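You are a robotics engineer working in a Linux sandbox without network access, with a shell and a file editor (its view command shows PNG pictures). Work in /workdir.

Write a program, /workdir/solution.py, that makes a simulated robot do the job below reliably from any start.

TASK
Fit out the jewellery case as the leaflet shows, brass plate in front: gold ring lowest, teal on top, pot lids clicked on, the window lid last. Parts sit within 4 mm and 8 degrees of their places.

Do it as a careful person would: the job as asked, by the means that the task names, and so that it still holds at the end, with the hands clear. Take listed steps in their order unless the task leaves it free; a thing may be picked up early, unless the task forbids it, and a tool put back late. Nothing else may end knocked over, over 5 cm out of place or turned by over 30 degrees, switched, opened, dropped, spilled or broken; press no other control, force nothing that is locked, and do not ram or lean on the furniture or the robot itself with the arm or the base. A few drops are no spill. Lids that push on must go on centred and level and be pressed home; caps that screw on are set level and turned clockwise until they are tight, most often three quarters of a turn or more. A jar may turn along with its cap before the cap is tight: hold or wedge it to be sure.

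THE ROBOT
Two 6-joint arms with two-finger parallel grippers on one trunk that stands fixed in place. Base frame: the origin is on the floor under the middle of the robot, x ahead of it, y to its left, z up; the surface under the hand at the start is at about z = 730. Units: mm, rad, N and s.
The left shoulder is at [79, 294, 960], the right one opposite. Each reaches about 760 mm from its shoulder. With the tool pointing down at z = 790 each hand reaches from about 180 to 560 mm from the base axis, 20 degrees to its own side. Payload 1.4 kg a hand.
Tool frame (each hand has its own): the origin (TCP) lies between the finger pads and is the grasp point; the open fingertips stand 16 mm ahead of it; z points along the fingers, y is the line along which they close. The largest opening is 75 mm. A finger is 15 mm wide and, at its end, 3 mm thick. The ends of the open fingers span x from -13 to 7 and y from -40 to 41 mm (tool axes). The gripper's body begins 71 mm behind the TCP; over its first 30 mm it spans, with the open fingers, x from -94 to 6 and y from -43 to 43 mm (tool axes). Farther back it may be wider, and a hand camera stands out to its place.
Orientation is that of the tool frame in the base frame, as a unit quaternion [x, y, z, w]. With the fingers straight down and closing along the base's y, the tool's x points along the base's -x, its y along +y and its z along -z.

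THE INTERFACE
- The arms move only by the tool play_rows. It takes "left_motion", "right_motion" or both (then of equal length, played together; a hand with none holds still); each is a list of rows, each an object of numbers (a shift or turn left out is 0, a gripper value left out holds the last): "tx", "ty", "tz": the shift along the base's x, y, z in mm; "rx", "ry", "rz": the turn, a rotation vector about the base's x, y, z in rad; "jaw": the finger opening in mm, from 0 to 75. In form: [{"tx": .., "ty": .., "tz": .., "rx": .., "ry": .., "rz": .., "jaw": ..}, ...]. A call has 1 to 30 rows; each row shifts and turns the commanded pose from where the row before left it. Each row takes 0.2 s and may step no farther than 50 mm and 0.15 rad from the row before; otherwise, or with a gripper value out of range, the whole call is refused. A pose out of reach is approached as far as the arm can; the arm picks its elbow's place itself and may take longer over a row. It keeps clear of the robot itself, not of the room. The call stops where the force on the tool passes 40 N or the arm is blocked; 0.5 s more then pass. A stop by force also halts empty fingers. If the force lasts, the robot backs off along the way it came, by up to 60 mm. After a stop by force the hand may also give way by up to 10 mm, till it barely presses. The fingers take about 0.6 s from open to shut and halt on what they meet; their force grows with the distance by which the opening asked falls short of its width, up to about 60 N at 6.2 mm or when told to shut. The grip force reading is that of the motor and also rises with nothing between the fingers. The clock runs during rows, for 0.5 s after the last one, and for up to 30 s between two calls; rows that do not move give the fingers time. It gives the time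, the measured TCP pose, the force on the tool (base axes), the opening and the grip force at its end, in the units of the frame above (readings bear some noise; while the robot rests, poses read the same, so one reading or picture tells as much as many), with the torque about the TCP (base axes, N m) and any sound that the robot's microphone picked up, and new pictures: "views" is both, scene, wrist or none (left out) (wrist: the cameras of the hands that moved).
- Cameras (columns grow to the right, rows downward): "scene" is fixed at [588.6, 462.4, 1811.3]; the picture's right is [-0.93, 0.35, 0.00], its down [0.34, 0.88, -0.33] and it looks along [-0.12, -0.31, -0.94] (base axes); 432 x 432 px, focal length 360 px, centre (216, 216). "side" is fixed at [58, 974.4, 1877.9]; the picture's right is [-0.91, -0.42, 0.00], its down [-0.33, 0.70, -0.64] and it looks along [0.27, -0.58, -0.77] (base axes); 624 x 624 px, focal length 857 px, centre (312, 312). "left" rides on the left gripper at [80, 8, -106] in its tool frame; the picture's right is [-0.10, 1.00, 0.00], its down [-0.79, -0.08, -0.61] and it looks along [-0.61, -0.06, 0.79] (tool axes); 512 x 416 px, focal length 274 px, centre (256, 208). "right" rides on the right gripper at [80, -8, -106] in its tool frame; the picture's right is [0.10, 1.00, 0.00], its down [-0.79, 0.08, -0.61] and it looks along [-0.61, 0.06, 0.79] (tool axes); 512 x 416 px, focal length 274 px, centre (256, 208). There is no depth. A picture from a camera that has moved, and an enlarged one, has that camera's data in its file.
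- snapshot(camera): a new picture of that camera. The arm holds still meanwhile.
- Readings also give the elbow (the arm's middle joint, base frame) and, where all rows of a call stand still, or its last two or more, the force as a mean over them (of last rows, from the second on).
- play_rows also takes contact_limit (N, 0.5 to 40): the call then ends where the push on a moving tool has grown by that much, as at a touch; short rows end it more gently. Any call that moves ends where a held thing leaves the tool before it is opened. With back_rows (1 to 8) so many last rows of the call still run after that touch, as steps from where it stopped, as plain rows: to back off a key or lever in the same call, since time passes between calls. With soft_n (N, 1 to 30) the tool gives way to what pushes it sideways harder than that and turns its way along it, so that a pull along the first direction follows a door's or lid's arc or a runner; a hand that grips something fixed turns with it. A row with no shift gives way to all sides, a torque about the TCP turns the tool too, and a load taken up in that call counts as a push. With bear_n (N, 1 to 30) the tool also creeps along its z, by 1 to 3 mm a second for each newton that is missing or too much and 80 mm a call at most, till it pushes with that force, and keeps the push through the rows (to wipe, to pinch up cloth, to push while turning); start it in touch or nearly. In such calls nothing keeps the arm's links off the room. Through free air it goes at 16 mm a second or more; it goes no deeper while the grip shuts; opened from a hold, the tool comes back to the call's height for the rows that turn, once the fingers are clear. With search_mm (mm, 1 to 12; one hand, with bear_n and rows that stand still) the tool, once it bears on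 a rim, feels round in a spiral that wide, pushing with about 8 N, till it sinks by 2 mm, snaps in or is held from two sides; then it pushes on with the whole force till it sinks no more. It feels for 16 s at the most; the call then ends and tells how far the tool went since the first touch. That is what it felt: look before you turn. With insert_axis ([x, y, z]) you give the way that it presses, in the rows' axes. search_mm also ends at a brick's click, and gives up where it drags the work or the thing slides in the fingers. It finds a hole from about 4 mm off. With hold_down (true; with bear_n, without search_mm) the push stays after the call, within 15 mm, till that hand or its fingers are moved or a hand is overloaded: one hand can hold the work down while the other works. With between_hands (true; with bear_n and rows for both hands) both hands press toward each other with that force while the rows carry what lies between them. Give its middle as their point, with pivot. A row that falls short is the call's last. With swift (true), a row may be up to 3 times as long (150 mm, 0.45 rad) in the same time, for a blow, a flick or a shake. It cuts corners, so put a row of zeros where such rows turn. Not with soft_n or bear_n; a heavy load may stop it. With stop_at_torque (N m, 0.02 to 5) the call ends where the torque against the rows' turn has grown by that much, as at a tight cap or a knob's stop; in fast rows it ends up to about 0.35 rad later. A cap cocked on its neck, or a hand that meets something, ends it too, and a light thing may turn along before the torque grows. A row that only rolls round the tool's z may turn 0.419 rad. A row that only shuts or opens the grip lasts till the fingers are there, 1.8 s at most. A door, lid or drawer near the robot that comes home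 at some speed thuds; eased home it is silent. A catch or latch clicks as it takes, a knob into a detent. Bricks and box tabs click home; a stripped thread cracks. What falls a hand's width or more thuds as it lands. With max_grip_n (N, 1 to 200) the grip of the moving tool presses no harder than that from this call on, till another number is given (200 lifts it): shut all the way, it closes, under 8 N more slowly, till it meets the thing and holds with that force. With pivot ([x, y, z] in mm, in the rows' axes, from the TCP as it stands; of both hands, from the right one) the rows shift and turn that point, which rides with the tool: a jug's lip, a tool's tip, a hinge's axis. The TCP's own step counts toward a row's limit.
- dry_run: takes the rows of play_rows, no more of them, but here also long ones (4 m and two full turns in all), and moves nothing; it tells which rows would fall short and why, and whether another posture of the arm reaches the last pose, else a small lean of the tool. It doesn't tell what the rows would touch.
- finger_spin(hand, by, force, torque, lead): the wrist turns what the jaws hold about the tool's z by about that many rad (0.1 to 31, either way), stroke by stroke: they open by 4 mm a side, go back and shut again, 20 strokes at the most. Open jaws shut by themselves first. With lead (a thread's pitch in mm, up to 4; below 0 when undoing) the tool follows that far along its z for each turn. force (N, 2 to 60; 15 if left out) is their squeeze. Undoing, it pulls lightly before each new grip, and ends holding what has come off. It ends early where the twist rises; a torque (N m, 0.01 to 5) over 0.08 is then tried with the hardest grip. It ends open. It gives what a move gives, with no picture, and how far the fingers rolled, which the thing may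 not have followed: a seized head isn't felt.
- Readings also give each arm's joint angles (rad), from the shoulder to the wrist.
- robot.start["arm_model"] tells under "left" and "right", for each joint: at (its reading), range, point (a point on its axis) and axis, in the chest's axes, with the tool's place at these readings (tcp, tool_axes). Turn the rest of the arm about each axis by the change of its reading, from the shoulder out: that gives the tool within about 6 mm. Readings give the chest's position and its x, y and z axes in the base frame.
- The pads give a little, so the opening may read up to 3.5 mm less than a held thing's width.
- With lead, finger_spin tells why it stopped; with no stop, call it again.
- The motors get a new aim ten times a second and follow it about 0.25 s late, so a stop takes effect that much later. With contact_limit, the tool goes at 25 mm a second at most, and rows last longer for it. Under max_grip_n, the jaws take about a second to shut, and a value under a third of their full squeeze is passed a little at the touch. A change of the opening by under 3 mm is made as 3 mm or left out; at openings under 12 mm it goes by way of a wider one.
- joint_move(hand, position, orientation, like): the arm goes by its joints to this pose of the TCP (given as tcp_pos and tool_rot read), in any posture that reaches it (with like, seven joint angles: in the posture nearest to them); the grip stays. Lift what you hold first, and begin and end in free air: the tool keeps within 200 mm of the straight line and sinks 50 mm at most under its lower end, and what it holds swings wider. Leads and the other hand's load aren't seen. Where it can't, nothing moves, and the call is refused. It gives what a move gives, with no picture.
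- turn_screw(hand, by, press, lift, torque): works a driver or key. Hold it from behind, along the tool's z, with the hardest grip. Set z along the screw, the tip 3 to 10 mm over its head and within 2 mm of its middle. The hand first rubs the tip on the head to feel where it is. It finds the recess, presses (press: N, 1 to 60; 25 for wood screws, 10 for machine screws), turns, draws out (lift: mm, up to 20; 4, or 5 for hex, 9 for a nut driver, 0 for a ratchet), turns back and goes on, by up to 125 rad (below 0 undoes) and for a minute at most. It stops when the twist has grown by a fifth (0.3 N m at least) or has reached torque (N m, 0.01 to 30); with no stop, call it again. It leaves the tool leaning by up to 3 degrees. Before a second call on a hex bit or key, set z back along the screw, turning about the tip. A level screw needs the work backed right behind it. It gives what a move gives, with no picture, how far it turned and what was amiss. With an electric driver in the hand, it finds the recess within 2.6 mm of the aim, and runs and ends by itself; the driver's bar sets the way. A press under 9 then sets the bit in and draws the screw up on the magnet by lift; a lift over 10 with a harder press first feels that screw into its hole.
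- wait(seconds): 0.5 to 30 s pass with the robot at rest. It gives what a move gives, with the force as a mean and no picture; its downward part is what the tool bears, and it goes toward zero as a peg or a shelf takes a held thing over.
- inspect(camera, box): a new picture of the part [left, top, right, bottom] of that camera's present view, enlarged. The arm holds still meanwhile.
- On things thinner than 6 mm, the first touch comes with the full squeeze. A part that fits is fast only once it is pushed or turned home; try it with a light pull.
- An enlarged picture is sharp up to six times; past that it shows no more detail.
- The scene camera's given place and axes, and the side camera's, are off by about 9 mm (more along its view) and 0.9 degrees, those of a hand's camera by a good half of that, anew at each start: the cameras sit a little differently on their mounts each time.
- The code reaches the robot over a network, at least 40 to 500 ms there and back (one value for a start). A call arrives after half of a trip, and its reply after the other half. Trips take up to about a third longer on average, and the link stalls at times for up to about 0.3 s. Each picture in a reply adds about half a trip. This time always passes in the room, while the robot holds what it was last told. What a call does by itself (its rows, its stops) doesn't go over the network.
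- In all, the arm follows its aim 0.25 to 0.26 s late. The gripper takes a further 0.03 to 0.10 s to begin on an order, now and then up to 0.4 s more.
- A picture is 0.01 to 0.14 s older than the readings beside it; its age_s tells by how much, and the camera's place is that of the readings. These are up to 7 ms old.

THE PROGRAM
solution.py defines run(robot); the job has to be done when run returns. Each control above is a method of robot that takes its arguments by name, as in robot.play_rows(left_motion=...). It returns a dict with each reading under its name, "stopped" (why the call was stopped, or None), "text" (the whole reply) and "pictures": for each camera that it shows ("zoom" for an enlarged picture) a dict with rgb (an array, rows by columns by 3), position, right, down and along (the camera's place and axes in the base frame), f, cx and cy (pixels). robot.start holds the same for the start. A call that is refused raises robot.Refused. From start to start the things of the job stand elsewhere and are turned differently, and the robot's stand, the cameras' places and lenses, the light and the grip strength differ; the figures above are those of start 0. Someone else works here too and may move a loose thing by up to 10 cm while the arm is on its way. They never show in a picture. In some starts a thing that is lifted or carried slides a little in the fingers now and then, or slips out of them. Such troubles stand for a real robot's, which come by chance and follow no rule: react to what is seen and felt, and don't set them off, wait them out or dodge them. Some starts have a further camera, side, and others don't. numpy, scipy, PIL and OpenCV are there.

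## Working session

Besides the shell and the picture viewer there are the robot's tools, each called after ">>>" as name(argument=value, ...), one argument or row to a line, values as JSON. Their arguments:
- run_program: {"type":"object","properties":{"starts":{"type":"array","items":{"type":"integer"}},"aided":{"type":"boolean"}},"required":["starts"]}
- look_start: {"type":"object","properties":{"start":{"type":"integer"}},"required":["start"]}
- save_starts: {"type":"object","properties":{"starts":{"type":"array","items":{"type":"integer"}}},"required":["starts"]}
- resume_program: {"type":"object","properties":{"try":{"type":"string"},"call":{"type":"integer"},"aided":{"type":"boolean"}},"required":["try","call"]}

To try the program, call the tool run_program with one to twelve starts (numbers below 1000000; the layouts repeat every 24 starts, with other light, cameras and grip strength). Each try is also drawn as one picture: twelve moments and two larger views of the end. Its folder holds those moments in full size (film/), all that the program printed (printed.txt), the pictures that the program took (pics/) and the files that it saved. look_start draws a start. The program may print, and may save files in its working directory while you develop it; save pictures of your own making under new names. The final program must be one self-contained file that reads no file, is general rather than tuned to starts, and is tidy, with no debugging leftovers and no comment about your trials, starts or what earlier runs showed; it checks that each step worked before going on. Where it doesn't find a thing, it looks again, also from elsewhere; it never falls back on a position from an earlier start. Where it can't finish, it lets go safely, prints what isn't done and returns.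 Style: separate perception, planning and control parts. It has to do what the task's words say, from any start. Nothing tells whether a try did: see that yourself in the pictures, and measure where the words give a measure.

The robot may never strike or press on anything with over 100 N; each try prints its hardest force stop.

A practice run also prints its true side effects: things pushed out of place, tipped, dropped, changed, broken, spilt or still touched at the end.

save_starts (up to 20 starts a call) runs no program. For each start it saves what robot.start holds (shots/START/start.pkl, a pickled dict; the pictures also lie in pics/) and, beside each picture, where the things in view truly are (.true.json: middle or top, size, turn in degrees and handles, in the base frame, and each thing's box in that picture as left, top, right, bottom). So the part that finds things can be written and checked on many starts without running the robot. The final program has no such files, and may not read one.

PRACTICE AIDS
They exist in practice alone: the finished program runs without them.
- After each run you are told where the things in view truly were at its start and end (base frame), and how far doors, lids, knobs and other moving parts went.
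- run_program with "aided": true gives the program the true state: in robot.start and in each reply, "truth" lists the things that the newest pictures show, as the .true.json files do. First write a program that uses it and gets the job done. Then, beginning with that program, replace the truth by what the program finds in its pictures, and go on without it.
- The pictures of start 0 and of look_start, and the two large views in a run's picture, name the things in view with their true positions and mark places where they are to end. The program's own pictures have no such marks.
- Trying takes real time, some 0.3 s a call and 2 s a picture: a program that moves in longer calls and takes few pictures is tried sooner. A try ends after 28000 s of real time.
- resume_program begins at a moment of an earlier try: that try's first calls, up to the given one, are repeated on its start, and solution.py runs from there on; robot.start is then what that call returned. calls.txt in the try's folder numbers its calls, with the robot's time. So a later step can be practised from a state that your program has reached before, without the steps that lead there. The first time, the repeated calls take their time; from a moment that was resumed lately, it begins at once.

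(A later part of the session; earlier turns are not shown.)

```bash
cd /workdir; cat src/70_job.py
```

```text
# ============================================================================ the job

# The scores from which a fit counts where little or some else could be mistaken for the part.
FAINT, SURE = 0.3, 0.42

# The share of the allowed error within which a part is left alone.
GOOD = 0.72

# A part is lined up this far over a gate.
HEADROOM = 3.2


class Job:
    """Looks, picks, places and checks, one part after the other."""

    def __init__(self, robot):
        self.hands = [Hand(robot, side) for side in ('left', 'right')]
        self.hands[1].partner, self.hands[0].partner = self.hands
        self.scene = Scene(standing(400, 130, MAT))
        self.busy, self.helper, self.done = set(self.hands), None, []

    # ------------------------------------------------------------------ moving about

    def travel(self, hand, goal, **options):
        """Take a hand, and the part that it holds, to a tool pose; the other hand gets out of the way first."""
        for other in self.busy - {hand}:
            self.park(other)
        self.busy.add(hand)
        hand.travel(route(hand, goal, self.scene, hand.cargo), **options)

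    def park(self, hand):
        side = np.sign(hand.kinematics.base[1])
        hand.travel(route(hand, shift([250, side * 560, 1000]) @ tool_axes(side * 0.9, 0.1), self.scene))
        self.busy.discard(hand)
        self.helper = None

    def look_from(self, hand, q, jaw=75):
        self.travel(hand, hand.kinematics.pose(q), jaw=jaw, look=True)
        return hand.view()

    def nearest_hand(self, point):
        return min(self.hands, key=lambda hand: norm(point - hand.kinematics.base))

    # ------------------------------------------------------------------ finding things

    def sight_case(self, hand, guess, reach, swing):
        """Add what the hand's camera sees of the empty case and of the fingers to the calibration."""
        view = hand.view()
        fingers, case = find_fingers(view, hand), find_case(view, guess, reach, swing)
        log('  sight', hand.side, round(fingers.support * 100), round(case.support * 100), case.count, difference(case.pose, self.scene.case)[:3]) #dev
        if fingers.support > 0.5:
            hand.calibration.finger_sightings.append(sighting_of(hand, view, fingers, [0.3] * 3 + [0.002] * 3))
        if case.support < 0.5 or case.count < 150:
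            return False
        hand.calibration.case_sightings.append(sighting_of(hand, view, case, [0.4] * 3 + [0.0015] * 3))
        self.scene.case = calibrate([each.calibration for each in self.hands], case.pose if reach > 100 else self.scene.case)
        self.scene.table = self.scene.case.copy()
        return True

    def calibrate(self, hand, spots, reach):
        """Find the case by looking at some spots, then learn the arm's errors from views of it."""
        known = []
        for spot in spots:
            q, _ = lookout(hand, self.scene, spot + grid(span(reach / 2, reach / 2), span(reach, reach), [30]), known, MAT + 170)
            if q is not None:
                known.append(self.look_from(hand, q))
                if self.sight_case(hand, standing(*spot, yaw_of(self.scene.case)), reach + 30, 0.2):
                    break
        else:
            raise Trouble('the case was not found')
        for count, q in enumerate(calibration_tour(hand, self.scene, 6)):
            self.look_from(hand, q, jaw=(55, 35, 75)[count % 3])
            self.sight_case(hand, self.scene.case, 30 if count < 2 else 15, 0.1 * (count < 2))
        if len(hand.calibration.case_sightings) < 4:
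            raise Trouble(f'the {hand.side} camera did not see the case often enough')

    def scan(self, hand, spots, views, enough, most):
        """Take further views of some spots for as long as they add enough."""
        for _ in range(most):
            q, gain = lookout(hand, self.scene, spots, views)
            log('  scan', hand.side, round(gain * 100)) #dev
            if gain < enough:
                break
            views.append(self.look_from(hand, q, jaw=0))

    def scan_table(self, hand, views, enough):
        spots = apply(self.table_area[0], grid(*(span(half, 45) for half in self.table_area[1]), [15]))
        mine = [self.nearest_hand(spot) is hand and not self.scene.within_case(shift(spot)) for spot in spots]
        self.scan(hand, spots[mine], views, enough, 5)

    @property
    def table_area(self):
        return self.scene.table @ shift([-40, -30, 0]), (230, 450)

    def survey(self):
        """Calibrate both arms and find every part."""
        scene, views = self.scene, []
        for hand in self.hands:
            if hand is self.hands[0]:
                self.calibrate(hand, [np.array([500, y, MAT]) for y in (130, 130, 280, 0, -150)], 150)
            else:
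                self.calibrate(hand, [scene.case[:3, 3]] * 3, 40)
            self.scan_table(hand, views, 0.05)
        model = Scene(scene.case)
        model.add_rack(np.eye(4))
        rack = model.loaded_rack()
        large, small = [rack, scene.parts[-1]], scene.parts[3:-1]
        for swing in (0.1, 0.5, np.pi):
            large = find_parts(views, scene, large, self.table_area, swing)
            if rack.pose is not None and scene.rack is None:
                scene.add_rack(rack.pose)
            small = find_parts(views, scene, small, self.table_area)
            if not large + small:
                keep('survey', views, scene.bodies()) #dev
                return order_by_reach(self.hands, scene)
            for hand in self.hands[::-1]:
                self.scan_table(hand, views, 0.008)
        raise Trouble('not found: ' + ', '.join(part.name for part in large + small))

    def search(self, hand, part):
        """Find a part, or the rack with it, that is not where it was: first round there, then all over the table."""
        thing = self.scene.loaded_rack() if part.racked else part
        scene = self.scene.without_rack() if part.racked else self.scene
        last, views = thing.pose, [hand.view()]
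        spots = apply(surroundings(last)[0], grid(span(120, 40), span(120, 40), [15]))
        for each in [None] * 3 + self.hands:
            if each:
                self.scan_table(each, views, 0.03)
            else:
                self.scan(hand, spots, views, 0.01, 1)
            if not find_parts(views, scene, [thing], self.table_area if each else surroundings(last)):
                keep('found ' + part.name, views[-3:], [thing.body]) #dev
                return self.scene.move_rack(thing.pose) if part.racked else None
            thing.pose = last
        raise Trouble(f'the {part.name} was not found again')

    def spot(self, view, part, reach, swing=0.2, enough=SURE):
        """Look for a loose part near where it was last seen; tells whether it is there."""
        if part.racked:
            score, fit = locate(view, self.scene.loaded_rack(), self.scene.rack.pose, reach, [], swing / 3, GLARE)
            log('  rack', round(score * 100), fit.count, difference(fit.pose, self.scene.rack.pose) * [1, 1, 1, 57, 57, 57]) #dev
            if score > enough:
                self.scene.move_rack(fit.pose)
            return score > enough
        score, fit = locate(view, part, part.pose, reach, self.scene.bodies(but=part), swing, GLARE)
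        log('  spot', part.name, round(score * 100), fit.count, difference(fit.pose, part.pose) * [1, 1, 1, 57, 57, 57]) #dev
        if score > enough:
            part.pose = nearest_twin(part.kind, fit.pose, part.pose)
        return score > enough

    def spot_neighbours(self, view, part, offset):
        """Bring the things near a part up to date; they were thought to be off by about the same offset, or have been moved."""
        scene = self.scene
        for other in scene.parts:
            near = other is not part and not other.inside and other.kind.radius < 50 and norm(other.pose[:2, 3] - part.pose[:2, 3]) < 200
            if near and view.sees(apply(shift(offset) @ other.pose, other.shape.core), scene.bodies(but=other), 10).mean() > 0.8:
                last = other.pose
                if not self.spot(view, other, 8 + norm(offset)) and find_parts([view], scene, [other], surroundings(last)):
                    other.pose = last

    def sure_case(self, views, others, but, reach):
        """The case's pose in some views; where they show too little of it, the last one."""
        fit = fit_case(views, self.scene, others, but, reach)
        log('  case', round(fit.support * 100), fit.count, difference(fit.pose, self.scene.case) * [1, 1, 1, 1e3, 1e3, 1e3]) #dev
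        if fit.count < 80:
            return self.scene.case
        if fit.support < 0.35:
            keep('lost case', views, [Body(CASE, fit.pose)]) #dev
            raise CaseLost('the case is not where it was')
        return fit.pose

    def search_case(self):
        """Find the case again with a free hand's camera."""
        scene, known = self.scene, []
        spots = apply(scene.case, grid(span(120, 60), span(150, 75), [40]))
        for hand in [hand for hand in self.hands if not hand.grasp] * 2:
            q, _ = lookout(hand, scene, spots, known, MAT + 170)
            if q is not None:
                known.append(self.look_from(hand, q))
                fit = find_case(known[-1], scene.case, 110, 0.4, scene.filled_case())
                log('  search case', round(fit.support * 100), fit.count, difference(fit.pose, scene.case)) #dev
                if fit.support > 0.45 and fit.count > 150:
                    scene.move_case(standing(*fit.pose[:2, 3], scene.table[2, 3], np.arctan2(fit.pose[1, 0], fit.pose[0, 0])))
                    return

    def call_helper(self, hand, part):
        """Have the other hand's camera watch the held part, if it can get there."""
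        helper = hand.partner
        q = watch_post(helper, hand, self.scene, part, shift(Z * part.kind.gates[0].height) @ nearest_twin(part.kind, destination(self.scene, part), part.pose))
        log('  helper', None if q is None else (helper.kinematics.pose(q) @ helper.calibration.mount)[:3, 3] - part.pose[:3, 3]) #dev
        if q is not None:
            self.busy.add(helper)
            helper.travel(route(helper, helper.kinematics.pose(q), self.scene), jaw=75)
            self.helper = helper

    def watch_load(self, hand, views, part, slide):
        """Bring the grip up to date; tells how far the part has slid in it."""
        guess = hand.pose @ inverse(hand.grasp.pose)
        score, fit = fit_load(views, part, hand.pose, guess, self.scene.bodies(but=part), slide)
        step = difference(inverse(hand.pose) @ fit.pose, inverse(hand.grasp.pose))
        log('  load', round(score * 100), fit.count, step * [1, 1, 1, 1e3, 1e3, 1e3], 'gap', hand.gap) #dev
        part.pose = fit.pose if score > FAINT else guess
        hand.grasp = hand.grasp._replace(pose=inverse(part.pose) @ hand.pose)
        return max(norm(step[:3]), 40 * norm(step[3:]))

    def watch(self, hand, part, slide=3):
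        """Look at the held part and at the place where it is going."""
        scene, part.pose = self.scene, hand.pose @ inverse(hand.grasp.pose)
        views = [hand.view(), hand.closeup(apply(hand.pose, [12, 0, 22]))] if part.kind.radius < 50 else [hand.view()]
        scene.move_case(self.sure_case(views, [part.body], part, 12 if slide > 3 else 3))
        if self.helper:
            view = self.helper.closeup(apply(part.pose, 10 * Z), 2 * part.kind.radius + 110)
            view.hands.append(hand.body)
            view.move(scene.case @ inverse(self.sure_case([view], [part.body], part, 12)))
            view.hands[1] = hand.body
            views.append(view)
        slid = self.watch_load(hand, views, part, slide)
        if part.kind is POT_LID and slide > 3 and brings_pot(views[1:], part, scene):
            raise PotLifted(f'the {part.name} does not come off its pot')
        for other in part.onto:
            fit = refine(views[1:], other.shape, other.pose, belief([0.7, 0.7, 0.4, 0.01, 0.01, 0.02]), scene.bodies(but=other), reaches=(6, 4, 3))
            log('  onto', round(fit.support * 100), fit.count, difference(fit.pose, other.pose) * [1, 1, 1, 1e3, 1e3, 1e3]) #dev
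            other.pose = fit.pose
        keep('watch ' + part.name, views, scene.bodies()) #dev
        return slid

    # ------------------------------------------------------------------ taking and placing

    def approach(self, part, aside):
        """Bring the best hand over a part and make sure where that is; gives the move to be made."""
        for _ in range(6):
            move = plan_move(self.hands, self.scene, part, aside=aside)
            if not move:
                return None
            log(' plan', part.name, describe(move, part, self.scene)) #dev
            hand, before = move.hand, part.pose
            self.travel(hand, hover_over(part.pose @ move.start @ move.grasp.pose), jaw=75, look=True)
            if part.inside:
                return move
            if self.spot(hand.view(), part, 22):
                self.spot_neighbours(hand.view(), part, part.pose[:3, 3] - before[:3, 3])
                keep('hover ' + part.name, [hand.view()], self.scene.bodies()) #dev
            else:
                keep('gone ' + part.name, [hand.view()], self.scene.bodies()) #dev
                self.search(hand, part)
                continue
            step = difference(part.pose, before)
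            if norm(step[:3]) < 5 and norm(step[3:]) < 0.07:
                return move
        raise Trouble(f'the {part.name} does not stay in one place')

    def pick(self, part, move):
        """Come down on a part, grip it and lift it."""
        hand, width = move.hand, move.grasp.width
        tool = part.pose @ move.start @ move.grasp.pose
        rise = apply(part.pose, part.shape.hull)[:, 2].max() + 4 - apply(tool, Gripper.TIP * Z)[2]
        part.failures.append((hand.side, tool))
        hand.set_jaw(move.opening)
        hand.go(straight(hand.pose, shift(Z * rise) @ tool), speed=14)
        if part.inside:
            self.scene.move_case(self.sure_case([hand.view()], [part.body], part, 6))
        else:
            view = hand.view() if part.kind.radius > 50 else hand.closeup(apply(tool, 10 * Z))
            found = self.spot(view, part, 4, 0.05, FAINT)
            keep('pick ' + part.name, [view], [part.body]) #dev
            if not found:
                raise Trouble(f'the {part.name} is not under the hand')
        tool = part.pose @ move.start @ move.grasp.pose
        leeway = np.clip((move.opening - width) / 8, 0.6, 1.3)
        tolerance = [leeway, leeway, 1.5, 0.015, 0.015, 0.015]
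        hand.trim(shift(Z * rise) @ tool, Gripper.TIP * Z, tolerance)
        if hand.sink(tool, Gripper.TIP * Z, tolerance, min(6, rise / 2.4)) > 4.2:
            raise Trouble(f'the fingers did not get down beside the {part.name}')
        hand.set_jaw(0, max_grip_n=part.kind.squeeze)
        log('  gap', hand.gap, 'of', width, hand.reply[hand.side + '_gripper_force']) #dev
< truncated lines 278-280 >
...inside, part.racked = move.grasp, part, False, False
        part.failures.pop()
        hand.rise()

    def let_go(self, hand, opening, pose):
        """Open the fingers on a part that will come to rest at a pose, and draw the hand up."""
        part, hand.grasp, hand.load = hand.load, None, None
        part.pose, part.inside = pose, self.scene.within_case(pose)
        hand.relax()
        hand.set_jaw(opening)
        hand.rise()

    def carry(self, part, move, aside):
        """Bring a held part over the end of its move; if it has slid on the way, the move is planned anew."""
        hand = move.hand
        for _ in range(4):
            release = move.release if move.halt else destination(self.scene, part) @ move.release
            self.travel(hand, hover_over(release @ hand.grasp.pose, hand.cargo), look=True)
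            if not hand.holding:
                raise Trouble(f'the {part.name} has left the fingers')
            part.pose = hand.pose @ inverse(hand.grasp.pose)
            if part.kind.watched and not move.halt and not self.helper:
                self.call_helper(hand, part)
            slid = self.watch_load(hand, [hand.view()], part, 8) if move.halt else self.watch(hand, part, 8)
            if slid < (4 if part.kind.radius < 50 else 8):
                break
            move = plan_move(self.hands, self.scene, part, hand, aside) or move
            log(' replan', part.name, describe(move, part, self.scene)) #dev
        return move

    def put_down(self, part, move):
        """Set a held part down at a halt."""
        hand = move.hand
        tool = move.release @ hand.grasp.pose
        hand.go(straight(hand.pose, shift(Z * 12) @ tool), speed=14)
        hand.sink(shift(-12 * Z) @ tool, np.zeros(3), [1.5, 1.5, 1, 0.02, 0.02, 0.03])
        pose = hand.pose @ inverse(hand.grasp.pose)
        self.let_go(hand, move.parting, pose if tilt_of(pose) > 0.7 else standing(*pose[:2, 3], lowest(part.shape, pose), yaw_of(pose)))

    def pose_over(self, part, release, height, aim=(0, 0)):
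        """The pose at a height over a part's release pose, shifted by an aim along and across its place."""
        goal = nearest_twin(part.kind, destination(self.scene, part) @ release, part.pose)
        return shift((self.scene.case @ part.place)[:3, :3] @ np.r_[aim, height]) @ goal

    def line_up(self, hand, part, pose):
        """Bring a held part to a pose close by."""
        tool = pose @ hand.grasp.pose
        log('  line up', hand.miss(tool, hand.foot) * [1, 1, 1, 1e3, 1e3, 1e3]) #dev
        if norm(hand.miss(tool, hand.foot)[:3]) > 4:
            hand.go(straight(hand.pose, tool), speed=8, free=False)
        hand.trim(tool, hand.foot, part.kind.tolerance, 3)

    def thread(self, hand, part, release, gate, aim):
        """Line a held part up finely and swing it into a narrow gate; tells whether it seems to be in."""
        for _ in range(5):
            pose, weights = entry(hand, part.kind, self.pose_over(part, release, gate.height, aim), gate)
            if hand.poise(pose @ hand.grasp.pose, hand.foot, weights, part.kind.tolerance, HEADROOM + gate.dip):
                break
            self.watch(hand, part)
        depth = np.clip(gate.height - gate.dip, 1.5, 4)
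        short = hand.swing(hand.foot, pose[2, 3] - depth)
        log('  swung %.1f of %.1f' % (depth - short, depth), weights @ hand.miss(pose @ hand.grasp.pose, hand.foot), hand.force[2]) #dev
        return short < depth + 0.5

    def work_past(self, hand, part, release, gate, below):
        """Lower a held part through a gate to a height below it, lining it up anew for as long as it catches."""
        kind, catches = part.kind, []
        for count in range(7):
            aim = clear_aim(part, gate) + likeliest_aim(kind.play[:2], catches)
            if gate.play:
                entered = self.thread(hand, part, release, gate, aim)
            else:
                entered = True
                if count:
                    self.line_up(hand, part, self.pose_over(part, release, gate.height + HEADROOM + 2, aim))
                    self.watch(hand, part)
                self.line_up(hand, part, self.pose_over(part, release, gate.height + HEADROOM, aim))
            if entered and not hand.snapped:
                hand.sink(self.pose_over(part, release, below, aim) @ hand.grasp.pose, hand.foot, kind.tolerance, kind.stride)
            if hand.snapped:
                return
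            self.watch(hand, part)
            heights = apply(part.pose, kind.feet)[:, 2] - self.pose_over(part, release, 0)[2, 3]
            log('  GATE', part.name, round(gate.height), 'try', count, 'to %.1f: %.1f %.1f' % (below, heights.mean(), heights.max()), difference(part.pose, self.pose_over(part, release, 0)) * [1, 1, 1, 1e3, 1e3, 1e3]) #dev
            if heights.mean() < max(below, 0) + 3.2 and (not gate.play or heights.max() < gate.height - 0.7):
                return
            miss = part.pose[:3, 3] - self.pose_over(part, release, 0, clear_aim(part, gate))[:3, 3]
            catches.append((miss @ (self.scene.case @ part.place)[:3, :3])[:2])
            if np.sum(norm(catches, axis=1) > 5) == 2:
                break
        part.failures.append((hand.side, self.pose_over(part, release, 0) @ hand.grasp.pose))
        raise Trouble(f'the {part.name} does not go in')

    def insert(self, part, move):
        """Lower a held part to its place, gate by gate, and let go of it there."""
        hand, kind = move.hand, part.kind
        floor = lowest(part.shape, move.release)
        gates = [gate._replace(height=gate.height - floor) for gate in kind.gates if gate.height > floor] + [Gate(0)] * (not kind.snug)
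        stops = [gate.height + gate.dip + HEADROOM for gate in gates] + [-1]
        pose = self.pose_over(part, move.release, stops[0] + 1, clear_aim(part, gates[0]))
        self.line_up(hand, part, entry(hand, kind, pose, gates[0])[0] if gates[0].play else pose)
        self.watch(hand, part)
        for gate, below in zip(gates, stops[1:]):
            self.work_past(hand, part, move.release, gate, below)
        self.let_go(hand, move.parting, nearest_twin(kind, destination(self.scene, part), part.pose))

    def click_on(self, part):
        """Press a pot lid with shut fingers, harder and harder, unless it has snapped on; tells whether it has."""
        for _ in range(2):
            if self.hands[0].snapped:
                break
            hand, tool = plan_press(self.hands, self.scene, part)
            self.travel(hand, hover_over(tool), jaw=0, look=True)
            tool = inverse(part.pose) @ tool
            self.scene.move_case(self.sure_case([hand.view()], [], None, 12))
            tool = part.pose @ tool
            hand.go(straight(hand.pose, shift(9 * Z) @ tool), speed=14)
            hand.trim(shift(8 * Z) @ tool, Gripper.TIP * Z, [1.5, 1.5, 3, 0.05, 0.05, 0.1], 3)
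            hand.sink(shift(-2 * Z) @ tool, Gripper.TIP * Z, [1.5, 1.5, 1, 0.05, 0.05, 0.1], 6)
            for _ in range(4):
                if not hand.snapped:
                    hand.press(5.5)
                    log('  pressed', hand.side, round(np.arccos(-tool[2, 2]) / DEG), hand.miss(tool, Gripper.TIP * Z)[:3], hand.force) #dev
            hand.rise()
        return self.hands[0].snapped

    # ------------------------------------------------------------------ checking

    def good_view(self, part, known=()):
        """A hand whose camera has been brought to where it shows a part well."""
        spots = apply(part.pose, part.shape.core[:6])
        for hand in self.busy if not known else ():
            if sight((hand.pose @ hand.calibration.mount)[None], spots)[0].mean() > 0.85 and hand.gap > 70:
                return hand
        options = [(hand, *lookout(hand, self.scene, spots, known)) for hand in self.hands]
        hand, q, _ = max(options, key=lambda option: option[2] * (1 + 0.5 * (option[0] in self.busy)))
        if q is None:
            raise Trouble(f'no camera can be brought to look at the {part.name}')
        self.look_from(hand, q)
        return hand

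    def examine(self, part):
        """Look where a part has come to rest in the case, twice if it seems amiss; gives its error as a share of what is allowed."""
        scene, closeups = self.scene, []
        for _ in range(2):
            hand, before = self.good_view(part, closeups), scene.case
            views = [hand.view(), hand.closeup(apply(part.pose, 15 * Z), max(135, 2.4 * part.kind.radius))]
            scene.move_case(self.sure_case(views, [part.body], part, 8))
            for view in closeups:
                view.move(scene.case @ inverse(before))
            closeups.append(views[1])
            score, fit = fit_seated(closeups, part, scene.bodies(but=part))
            goal = nearest_twin(part.kind, scene.case @ part.place, fit.pose)
            step = difference(fit.pose, goal)
            error = max(norm([*step[:2], max(step[2], 0)]) / 4, norm(step[3:]) / (8 * DEG))
            log(' examine', part.name, hand.side, round(score * 100), fit.count, step * [1, 1, 1, 57, 57, 57]) #dev
            keep('examine ' + part.name, views, scene.bodies(but=part) + [Body(part.shape, fit.pose)]) #dev
            if score > SURE and error < GOOD:
                break
        part.pose = fit.pose
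        return error if score > FAINT else np.inf

    # ------------------------------------------------------------------ step by step

    def move_part(self, part, aside=False):
        """Make one move with a part: to its place or to a halt."""
        holder = next((hand for hand in self.hands if hand.grasp), None)
        if holder:
            part, aside = holder.load, aside or holder.load is not part
            move = plan_move(self.hands, self.scene, part, holder, aside)
        else:
            move = self.approach(part, aside)
        if not move:
            blocker = None if aside or holder else find_blocker(self.hands, self.scene, part)
            if not blocker:
                raise Trouble(f'no arm can take the {part.name} to its place')
            return self.move_part(blocker, aside=True)
        if not holder:
            self.pick(part, move)
        move = self.carry(part, move, aside)
        (self.put_down if move.halt else self.insert)(part, move)

    def put_pot_back(self, hand):
        """Put a pot that hangs on the held lid back into its seat."""
        parts, lid, pot = self.scene.parts, hand.load, hand.load.onto[0]
        both = Part(pot.name, LIDDED_POT, pot.colour, pot.place)
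        both.pose = lid.pose @ inverse(LIDDED)
        hand.load, hand.grasp = both, hand.grasp._replace(pose=LIDDED @ hand.grasp.pose)
        self.scene.parts = [part for part in parts if part not in (lid, pot)] + [both]
        try:
            self.fit_in(both)
        finally:
            self.scene.parts = parts
            pot.pose, lid.pose, lid.inside = both.pose, both.pose @ LIDDED, True

    def recover(self, trouble):
        """After a step that went wrong: draw the hands up, and look for what has been lost."""
        for hand in self.busy - {self.helper}:
            lost = hand.load if hand.grasp and not hand.holding else None
            if lost:
                lost.pose, hand.grasp, hand.load = hand.pose @ inverse(hand.grasp.pose), None, None
            elif not hand.grasp and hand.gap < 70:
                hand.set_jaw(hand.gap + 10)
            hand.rise()
            if lost:
                log('LOST', lost.name, lost.pose[:3, 3]) #dev
                self.search(hand, lost)
        if isinstance(trouble, CaseLost):
            self.search_case()
        if isinstance(trouble, PotLifted):
            self.put_pot_back(next(hand for hand in self.hands if hand.grasp))

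    def may_stay(self, part, repairs):
        """Whether a part in the case sits well, or well enough if it has been put right before or cannot be."""
        error = self.examine(part)
        if error < GOOD or self.hands[0].snapped or (part.kind is POT_LID and is_plugged(self.scene, part)):
            return True
        return error < 1.1 and (repairs > 1 or not plan_move(self.hands, self.scene, part))

    def fit_in(self, part):
        """Bring a part to its place and see that it is there, trying again where something goes wrong."""
        for hand in self.hands:
            hand.snapped = False
        repairs, trouble = 0, None
        for _ in range(12):
            try:
                if trouble:
                    self.recover(trouble)
                    trouble = None
                if part.inside:
                    if self.may_stay(part, repairs) and (part.kind is not POT_LID or self.click_on(part)):
                        return
                    repairs += 1
                self.move_part(part)
            except Trouble as caught:
                log('TROUBLE', caught) #dev
                trouble = caught
        raise Trouble(f'the {part.name} could not be brought to its place ({trouble or "it does not sit right"})')

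    def review(self, parts):
        """Look at some parts in the case again, and put right those that have been disturbed."""
        for part in parts:
            try:
                disturbed = self.examine(part) > 1.1
            except Trouble:
                disturbed = True
            if disturbed:
                self.fit_in(part)

    def do(self):
        parts = self.scene.parts
        if self.scene.rack is None: #dev
            self.survey()
        for part in parts:
            if part.inside: continue #dev
            checkpoint(self, part) #dev
            if part.kind is WINDOW_LID:
                top_ring = [other for other in parts if other.kind is RING][-1]
                self.review([other for other in parts if other.kind in (PILLOW, ROLL)] + [top_ring])
            self.fit_in(part)
            if part.kind is ROLL:
                self.review(part.onto)
            self.done.append(part)

    def withdraw(self):
        """Set down whatever is still held, and take the hands away from the table."""
        for hand in self.hands:
            with contextlib.suppress(Trouble):
                if hand.holding:
                    hand.rise()
                    self.move_part(hand.load, aside=True)
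            with contextlib.suppress(Trouble):
                if hand.grasp:
                    hand.sink(shift(-200 * Z) @ hand.pose, hand.foot, [2, 2, 1, 0.05, 0.05, 0.05], 7)
                    self.let_go(hand, release_opening(hand.grasp.width), hand.pose @ inverse(hand.grasp.pose))
        for hand in list(self.busy):
            with contextlib.suppress(Trouble):
                self.park(hand)


def run(robot):
    job = Job(robot)
    try:
        job.do()
    except (Trouble, robot.Refused) as trouble:
        print(f'Stopped: {trouble}.')
        print('Not done: ' + ', '.join(part.name for part in job.scene.parts if part not in job.done) + '.')
    job.withdraw()
```

```bash
cd /workdir; cat src/50_plan.py
```

```text
# ============================================================================ planning

CRUISE = MAT + 74
Move = namedtuple('Move', 'hand grasp start opening release parting halt cost')


def bearing(hand, point):
    way = point - hand.kinematics.base
    return np.arctan2(way[1], way[0])


def view_poses(hand, point, distances, leans, scene, floor=CRUISE):
    """Safe postures in which the camera sees a point clear of the fingers: joint angles and cameras."""
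    axes = np.array([tool_axes(yaw + bearing(hand, point), lean, side) for yaw, lean, side in grid(span(1.5, 0.375), leans, span(0.4, 0.4))])
    ahead = np.array([distance * unit(np.array([0, -above, 1])) for distance, above in grid(distances, [0.25, 0.42])])
    poses = np.repeat(axes, len(ahead), axis=0)
    poses[:, :3, 3] = point - apply(axes @ hand.calibration.mount, ahead).reshape(-1, 3)
    q, room = hand.kinematics.solve(poses)
    poses, q = poses[room > 0.14], q[room > 0.14]
    skin = apply(poses, Gripper(75).skin()[::2])
    safe = (skin[..., 2].min(1) > floor) & (stand_room(skin).min(1) > 25) & (scene.leaflet_room(skin).min(1) > 25)
    return q[safe], poses[safe] @ hand.calibration.mount


def sight(cameras, spots):
    """How well each camera shows each spot beyond its fingers, and the direction in which it sees it."""
    way = spots - cameras[:, None, :3, 3]
    x, y, z = np.moveaxis(way @ cameras[:, :3, :3], -1, 0)
    framed = (np.abs(x) < 0.8 * z) & (y > -0.66 * z) & (y < -0.16 * z)
    return framed * np.abs(unit(way)[..., 2]) ** 1.5 * np.minimum(300 / norm(way, axis=-1), 1.3), unit(way)


def lookout(hand, scene, spots, known=(), floor=CRUISE + 10):
    """The posture that adds most to what the known views show of some spots, and how much it adds."""
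    options = [view_poses(hand, spot, [220, 290, 370, 460], np.arange(-0.45, 0.8, 0.2), scene, floor) for spot in spots[::len(spots) // 9 + 1]]
    q, cameras = map(np.concatenate, zip(*options))
    if not len(q):
        return None, 0.0
    gain, directions = sight(cameras, spots)
    for view in known:
        quality, direction = sight(view.camera[None], spots)
        alike = np.exp(-(norm(directions - direction, axis=-1) / 0.35) ** 2)
        gain *= 1 - np.minimum(quality / 0.6, 1) * (0.6 + 0.4 * alike)
    gain = gain.mean(1) / (1 + 0.04 * np.abs(q - hand.q).sum(1))
    return q[gain.argmax()], gain.max()


def clearance(limbs, others):
    return (norm(limbs[:, None, :3] - others[:, :3], axis=-1) - limbs[:, None, 3] - others[:, 3]).min()


def watch_post(helper, hand, scene, part, pose):
    """A posture, clear of the working hand, from which the helper best sees what that hand's camera cannot of a held part."""
    tool, middle = pose @ hand.grasp.pose, apply(pose, part.shape.core.mean(0))
    working = np.vstack([hand.kinematics.limbs(q) for q in (hand.q, hand.kinematics.solve(shift(-30 * Z) @ tool)[0])])
    q, cameras = view_poses(helper, middle, [270, 330, 400, 480], np.arange(-0.1, 1.1, 0.15), scene, CRUISE + 5)
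    way = unit(cameras[:, :3, 3] - middle)
    merit = (0.25 + np.abs(way @ tool[:3, 1])) * np.minimum(way[:, 2] / 0.5, 1) / norm(cameras[:, :3, 3] - middle, axis=1) ** 0.5
    core = apply(pose, part.shape.core)
    blockers = [Body(Gripper(hand.gap), tool), Body(CASE, scene.case)]
    options = []
    for k in np.argsort(-merit):
        if clearance(helper.kinematics.limbs(q[k]), working) > 55:
            view = View(helper.robot.start['pictures'][helper.side], cameras[k], [Body(Gripper(75), helper.kinematics.pose(q[k]))])
            options.append((merit[k] * view.sees(core, blockers, 15).mean(), k))
            if len(options) == 40:
                break
    for _, k in sorted(options, reverse=True):
        path = helper.kinematics.solve(np.array(route(helper, helper.kinematics.pose(q[k]), scene)))[0]
        if min(clearance(helper.kinematics.limbs(each), working) for each in path) > 45:
            return q[k]
    return None


def calibration_tour(hand, scene, count):
    """Postures that differ as much as they can and all show the case from safely above."""
    options = view_poses(hand, apply(scene.case, [0, 0, 30]), [230, 300, 380], [-0.15, 0.1, 0.35, 0.6], scene, MAT + 120)[0]
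    chosen, scale = [hand.q], np.array([1, 1.5, 1.2, 1.2, 2, 0.6])
    while len(chosen) <= min(count, len(options)):
        chosen.append(options[norm((options[:, None] - chosen) * scale, axis=2).min(1).argmax()])
    tour, rest = chosen[:1], chosen[1:]
    while rest:
        tour.append(rest.pop(int(np.argmin(np.abs(np.array(rest) - tour[-1]).max(1)))))
    return tour[1:]


def straight(start, goal):
    """Poses along the straight way from one pose to another."""
    step = difference(goal, start)
    count = int(max(norm(step[:3]) / 8, norm(step[3:]) / 0.05)) + 1
    return [nudged(start, step * (k + 1) / count) for k in range(count)]


def route(hand, goal, scene, load=np.zeros((0, 3))):
    """Poses along a way to the goal: up, across at a safe height and clear of the leaflet, and down."""
    points = np.vstack([Gripper(75).skin(), load])
    first, last = hover_over(hand.pose, load), hover_over(goal, load)
    ends = [hand.kinematics.confined(hand.kinematics.solve(pose)[0]) for pose in (first, last)]
    across = np.array([hover_over(hand.kinematics.pose(q), load) for q in np.linspace(*ends, 25)[1:-1]])
    ramp = np.minimum(np.arange(1, 24), np.arange(23, 0, -1)).clip(0, 4) / 4
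    for _ in range(4):
        lack = np.maximum(30 * ramp - scene.leaflet_room(apply(across, points)).min(1), 0)
        across[:, 0, 3] -= np.maximum(lack, gaussian_filter1d(1.5 * lack, 2.5) * ramp)
        lack = np.maximum(25 * ramp - stand_room(apply(across, points)).min(1), 0)
        across[:, [0, 2], 3] += 0.7 * np.maximum(lack, gaussian_filter1d(1.5 * lack, 2.5) * ramp)[:, None]
    return straight(hand.pose, first) + list(across) + [last] + straight(last, goal)


def posture_costs(hand, tools):
    """How awkward it is for an arm to hold its tool at each pose and to lift it from there."""
    q, room = hand.kinematics.solve(tools)
    room = np.minimum(room, hand.kinematics.solve(shift(Z * 70) @ tools)[1] + 0.05)
    slant = np.arccos(np.clip(-tools[..., 2, 2], -1, 1))
    cost = 1.5 * slant ** 2 + 40 * np.maximum(0.35 - room, 0) ** 2 + 0.1 * q[..., 5] ** 2 + 0.5 * q[..., 4] ** 2
    return np.where((room > 0.03) & (slant < 1.1), cost, np.inf)


def crowding_costs(tools, opening, scene, part, ground):
    """How nearly the hand, opened so far, touches other things at each tool pose."""
    skin = Gripper(opening).skin()
    margin = np.interp(skin[:, 2], [-70, -20], [5, 0])
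    points = apply(tools, skin)
    above = (points[..., 2] - ground - margin).min(1)
    cost = np.where(above > -0.5, 0.1 * np.maximum(3 - above, 0) ** 2, np.inf) + blindness_costs(tools, scene)
    for room in scene.leaflet_room(points).min(1), stand_room(points).min(1) + 3:
        cost += np.where(room > 3, 0.005 * np.maximum(25 - room, 0) ** 2, np.inf)
    row, column = np.nonzero((points[..., 2] < MAT + 70) & np.isfinite(cost)[:, None])
    points, case = points[row, column], Body(CASE, scene.case)
    x, y, _ = points.T.copy()
    for body in scene.bodies(but=part):
        near = np.flatnonzero(np.maximum(np.abs(x - body.pose[0, 3]), np.abs(y - body.pose[1, 3])) < norm(body.high[:2]) + 16)
        if not len(near):
            continue
        wanted = 4.0 if case.distance(body.pose[None, :3, 3], 60)[0] < 45 else 10.0
        room = np.full(len(tools), wanted)
        np.minimum.at(room, row[near], body.distance(points[near], 16) - margin[column[near]])
        cost += np.where(room > 0.05 * wanted, 4 * (1 - room / wanted) ** 2, np.inf)
    return cost


def release_opening(width):
    return min(max(width + 4, 13), 75)


def pick_openings(width):
    """Openings with which to come down on a thing, each with its cost."""
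    return [(min(width + 20, 75), 0.0), (min(width + 10, 75), 1.0), (release_opening(width), 3.0)]


def release_openings(width):
    """Openings with which to let go of a thing, each with its cost."""
    return [(opening, 0.15 * cost) for opening, cost in pick_openings(width)]


def repeat_costs(hand, tools, part):
    """How much each tool pose resembles those with which the hand has had no luck at this part."""
    cost = np.zeros(tools.shape[:-2])
    for side, tool in part.failures:
        turned = norm(tools[..., :3, :3] - tool[:3, :3], axis=(-2, -1)) / 0.4
        cost += 2.5 * (side == hand.side) * np.exp(-turned ** 2 - (norm(tools[..., :3, 3] - tool[:3, 3], axis=-1) / 30) ** 2)
    return cost


def sway(hand, kind, pose):
    """The motion that takes a part from its place to where it is when it has just swung in, near side first."""
    gate = kind.gates[-1]
    if not gate.dip:
        return np.eye(4)
    return shift(gate.dip * Z - 2 * outward_of(hand, pose)) @ entry(hand, kind, pose, gate)[0] @ inverse(pose)


def blindness_costs(tools, scene):
    """How far the hand's camera sinks behind the walls while the hand works in the case."""
    heights = apply(tools, [Gripper.EYE])[:, 0, 2] - MAT
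    return 0.002 * np.maximum(RIM + 35 - heights, 0) ** 2 * scene.within_case(tools[0])


def grasp_table(hand, scene, part, grasps, variants, openings, ground, motion=np.eye(4)):
    """For each grasp of a part its least cost over some (pose, cost) variants, with that pose and opening.

    There has to be room for the open fingers, and for the closed ones after a further motion.
    """
    poses = np.array([pose @ twin for pose, _ in variants for twin in part.kind.twins])
    tools = poses[:, None] @ np.array([grasp.pose for grasp in grasps])
    base = posture_costs(hand, tools) + repeat_costs(hand, tools, part)
    base += np.repeat([cost for _, cost in variants], len(part.kind.twins))[:, None]
    widths, ranks = np.array([grasp.width for grasp in grasps]), base.argsort(0).argsort(0)
    cost, chosen = np.full(base.shape, np.inf), np.zeros(base.shape)
    for width, (first, last) in itertools.product(np.unique(widths), itertools.pairwise([0, 2, 8, np.inf])):
        for opening, extra in openings(width):
            todo = (base + extra < cost.min(0)) & (widths == width) & (first <= ranks) & (ranks < last)
            crowding = np.zeros(base.shape)
            for stage, gap in (np.eye(4), opening), (motion, width):
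                if todo.any():
                    crowding[todo] = np.maximum(crowding[todo], crowding_costs(stage @ tools[todo], gap, scene, part, ground))
                    todo &= base + extra + crowding < cost
            cost[todo], chosen[todo] = base[todo] + extra + crowding[todo], opening
    best, columns = cost.argmin(0), np.arange(len(grasps))
    return cost[best, columns], poses[best], chosen[best, columns]


def lowest(shape, pose):
    return apply(pose, shape.hull)[:, 2].min()


def pick_variants(part):
    """The part's pose, and for light blocks and racked dividers also poses into which closing fingers will ease it."""
    variants = [(part.pose, 0.0)]
    if part.kind in (ROLL, PILLOW) and not part.inside:
        centre = apply(part.pose, [0, 0, 18])
        variants += [(turn(Z * angle * DEG, centre) @ part.pose, 0.22 * abs(angle)) for angle in (10, -10, 20, -20)]
        if tilt_of(part.pose) < 0.5:
            variants += [(part.pose @ turn(X * angle * DEG, 20 * Z), 0.25 * abs(angle)) for angle in (8, -8, 14, -14)]
    if part.racked:
        variants += [(part.pose @ turn(X * angle * DEG, 4 * Z), 0.15 * abs(angle)) for angle in (4, -4, 7, -7)]
    return variants


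def halts(hands, scene, part):
    """Roomy spots on the mat where a part can be put down for a new grasp: handy for both arms, or for one."""
    spots = apply(scene.table, grid(np.arange(-185, 90, 15), np.arange(-410, 420, 15), [0]))
    spots[:, 2] = MAT
    room = np.min([body.distance(spots + Z * height, 90) for body in scene.bodies(but=part) for height in (6, 20)], axis=0)
    room -= norm(part.shape.hull[:, :2], axis=1).max()
    reaches = [norm(spots[:, :2] - hand.kinematics.base[:2], axis=1) for hand in hands]
    chosen = []
    for reach in [np.maximum(*reaches)] * 3 + reaches:
        cost = np.where(room > 8, np.abs(reach - 420) / 30 - np.minimum(room, 35) / 15, np.inf)
        if np.isfinite(cost.min()):
            chosen.append(spots[cost.argmin()])
            room[norm(spots - chosen[-1], axis=1) < 50] = 0
    return chosen


def destination(scene, part):
    """Where a part belongs now: in the case, and in line with the parts that it goes onto or between."""
    place = part.place.copy()
    if part.onto:
        place[:2, 3] = np.mean([apply(inverse(scene.case) @ other.pose, 28 * Z)[:2] for other in part.onto], axis=0)
    return scene.case @ place


def is_plugged(scene, lid):
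    """Whether a pot lid's plug is in the mouth of its pot all round, so that a press will send it home."""
    feet = apply(inverse(destination(scene, lid)) @ lid.pose, lid.kind.feet)
    return norm(feet.mean(0)[:2]) < 2.2 and feet[:, 2].mean() < lid.kind.gates[0].height - 1.7


def nearest_twin(kind, pose, near):
    """Of the poses that look the same as this one, that which is turned least from another."""
    if kind.round:
        return pose @ turn(Z * yaw_of(inverse(pose) @ near))
    return min(pose @ kind.twins, key=lambda twin: norm(difference(twin, near)[3:]))


def outward_of(hand, pose):
    return unit((pose[:3, 3] - hand.kinematics.base) * [1, 1, 0])


def entry(hand, kind, pose, gate):
    """A part's pose tipped so that its near side enters a gate first, and weights that turn a miss there into shares of the play."""
    outward = outward_of(hand, pose)
    arms = kind.feet @ pose[:3, :3].T * [1, 1, 0]
    reach = arms @ outward
    spin = np.linalg.lstsq(np.cross(arms, Z), gate.dip * reach / max(reach.max(), 15), rcond=1e-3)[0]
    axes = _spin(2, np.arctan2(outward[1], outward[0]) if kind.round else yaw_of(pose))
    tilts = 1.7 / np.maximum(np.abs(kind.feet[:, 1::-1]).max(0), 35)
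    return turn(spin, pose[:3, 3]) @ pose, np.kron(np.eye(2), axes.T) / np.r_[gate.play[:2], 1, tilts, gate.play[2]][:, None]


def clear_aim(part, gate):
    """By how much a part is held aside of its place, along and across that, while it passes a gate."""
    if part.kind is not ROLL or gate.height <= 0:
        return np.zeros(2)
    return np.array([gate.aside, 0.16 * (CELL_Y - part.place[1, 3])])


def likeliest_aim(play, catches):
    """Where a gate most likely is, from where it is seen, given the aims at which a part has caught on it."""
    offsets = grid(span(2, 0.25), span(2, 0.25))
    odds = np.exp(-0.5 * np.sum(offsets ** 2, axis=1))
    for catch in catches:
        odds *= 1 - 0.45 * np.exp(-np.sum((offsets - catch / play) ** 2, axis=1))
    return offsets[odds.argmax()] * play


def hover_over(tool, load=np.zeros((0, 3))):
    """The tool pose raised until the hand and its load are clear of everything on the table."""
    points = apply(tool, np.vstack([Gripper(75).skin(), load]))
    levels = np.where(stand_room(points * [1, 1, 0]) < 15, STAND_TOP + 15, CRUISE)
    return shift(Z * max(0, (levels - points[:, 2]).max())) @ tool


def order_by_reach(hands, scene):
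    """Within the leaflet's step for the soft parts and the post, take the near ones first: they are in the way of the far."""
    slots = [k for k, part in enumerate(scene.parts) if part.kind in (POST, PILLOW, ROLL)]
    places = [part.place for part in scene.parts if part.kind is ROLL]
    ordered = sorted((scene.parts[k] for k in slots), key=lambda part: min(norm(part.pose[:3, 3] - hand.kinematics.base) for hand in hands))
    for k, part in zip(slots, ordered):
        scene.parts[k], part.place = part, places.pop(0) if part.kind is ROLL else part.place
    rolls = [part for part in ordered if part.kind is ROLL]
    rolls[-1].onto = rolls[:-1]


def find_blocker(hands, scene, part):
    """The loose part without which an arm could take this one, if there is any."""
    loose = [other for other in scene.parts if other is not part and not other.inside and other.kind.radius < 50 and other.pose is not None]
    loose.sort(key=lambda other: norm(other.pose[:3, 3] - part.pose[:3, 3]))
    trial = copy.copy(scene)
    for count, other in enumerate(loose[:5], 1):
        trial.parts = [each for each in scene.parts if each not in loose[:count]]
        if plan_move(hands, trial, part):
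            return other
    return None


def plan_press(hands, scene, part):
    """The hand, and its tool pose, with which shut fingers press most squarely on the middle of a pot lid."""
    grasps, options = pinches(0, [(0, 0, 14)]), []
    for hand in hands:
        costs, poses, _ = grasp_table(hand, scene, part, grasps, [(destination(scene, part), 0.0)], lambda _: [(0, 0.0)], MAT)
        tools = poses @ np.array([grasp.pose for grasp in grasps])
        costs += 6 * (1 + tools[:, 2, 2])
        options.append((costs.min(), hand, tools[costs.argmin()]))
    return min(options, key=lambda option: option[0])[1:]


def plan_move(hands, scene, part, holder=None, aside=False):
    """The next move on the cheapest way of a part to its place: straight there, or to a halt for a new grasp.

    If a hand holds the part already, the move goes on from the grip that it has. A part that is only to be
    put aside goes to a halt. Gives None where there is no way.
    """
    def tables(variants, openings, ground, motions=(np.eye(4), np.eye(4))):
        rows = [grasp_table(hand, scene, part, grasps, variants, openings, ground, motion) for hand, motion in zip(hands, motions)]
        return [np.array(column) for column in zip(*rows)]

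    grasps = part.kind.grasps + ([holder.grasp] if holder else [])
    goal, own = destination(scene, part), np.array([grasp.cost for grasp in grasps])
    pick, starts, openings = tables(pick_variants(part), pick_openings, lowest(part.shape, part.pose))
    if holder:
        pick[:] = np.inf
        pick[hands.index(holder), -1] = 0
    onward, releases, partings = tables([(goal @ pose, cost) for pose, cost in part.kind.releases], release_openings, MAT,
                                        [sway(hand, part.kind, goal) for hand in hands])
    halting = np.zeros(onward.shape, bool)
    if not np.isfinite(pick.min()):
        return None
    if aside or (part.kind.radius < 50 and (pick + own + onward).min() > onward.min() + 4.5):
        rests = part.kind.rests if part.kind is ROLL and tilt_of(part.pose) > 0.5 else part.kind.rests[:1]
        tipped = UPRIGHT + (rocked((0, 10.5, 0), (12, 20), 0.1) if len(rests) > 1 else [])
        stops = []
        for spot, rest in itertools.product(halts(hands, scene, part), rests):
            upright = tilt_of(rest) < 0.1
            for yaw in [0] if part.kind.round else np.arange(0, 180 if upright else 360, 30) * DEG:
                pose = standing(*spot, yaw) @ rest
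                put = tables([(pose @ change, cost) for change, cost in (tipped if upright else UPRIGHT)], release_openings, MAT)
                stops.append((put, tables([(pose, 0.0)], pick_openings, MAT)[0]))
        for _ in rests:
            known = np.zeros(onward.shape) if aside else onward.copy()
            onward[aside] = np.inf
            for (put, poses, gaps), again in stops:
                via = put + 3 + (again + own + known).min()
                better = via < onward
                onward[better], releases[better], partings[better], halting[better] = via[better], poses[better], gaps[better], True
    total = pick + own + onward
    best = np.unravel_index(total.argmin(), total.shape)
    if not np.isfinite(total[best]):
        return None
    return Move(hands[best[0]], grasps[best[1]], inverse(part.pose) @ starts[best], openings[best],
                releases[best] if halting[best] else inverse(goal) @ releases[best], partings[best], halting[best], total[best])
```

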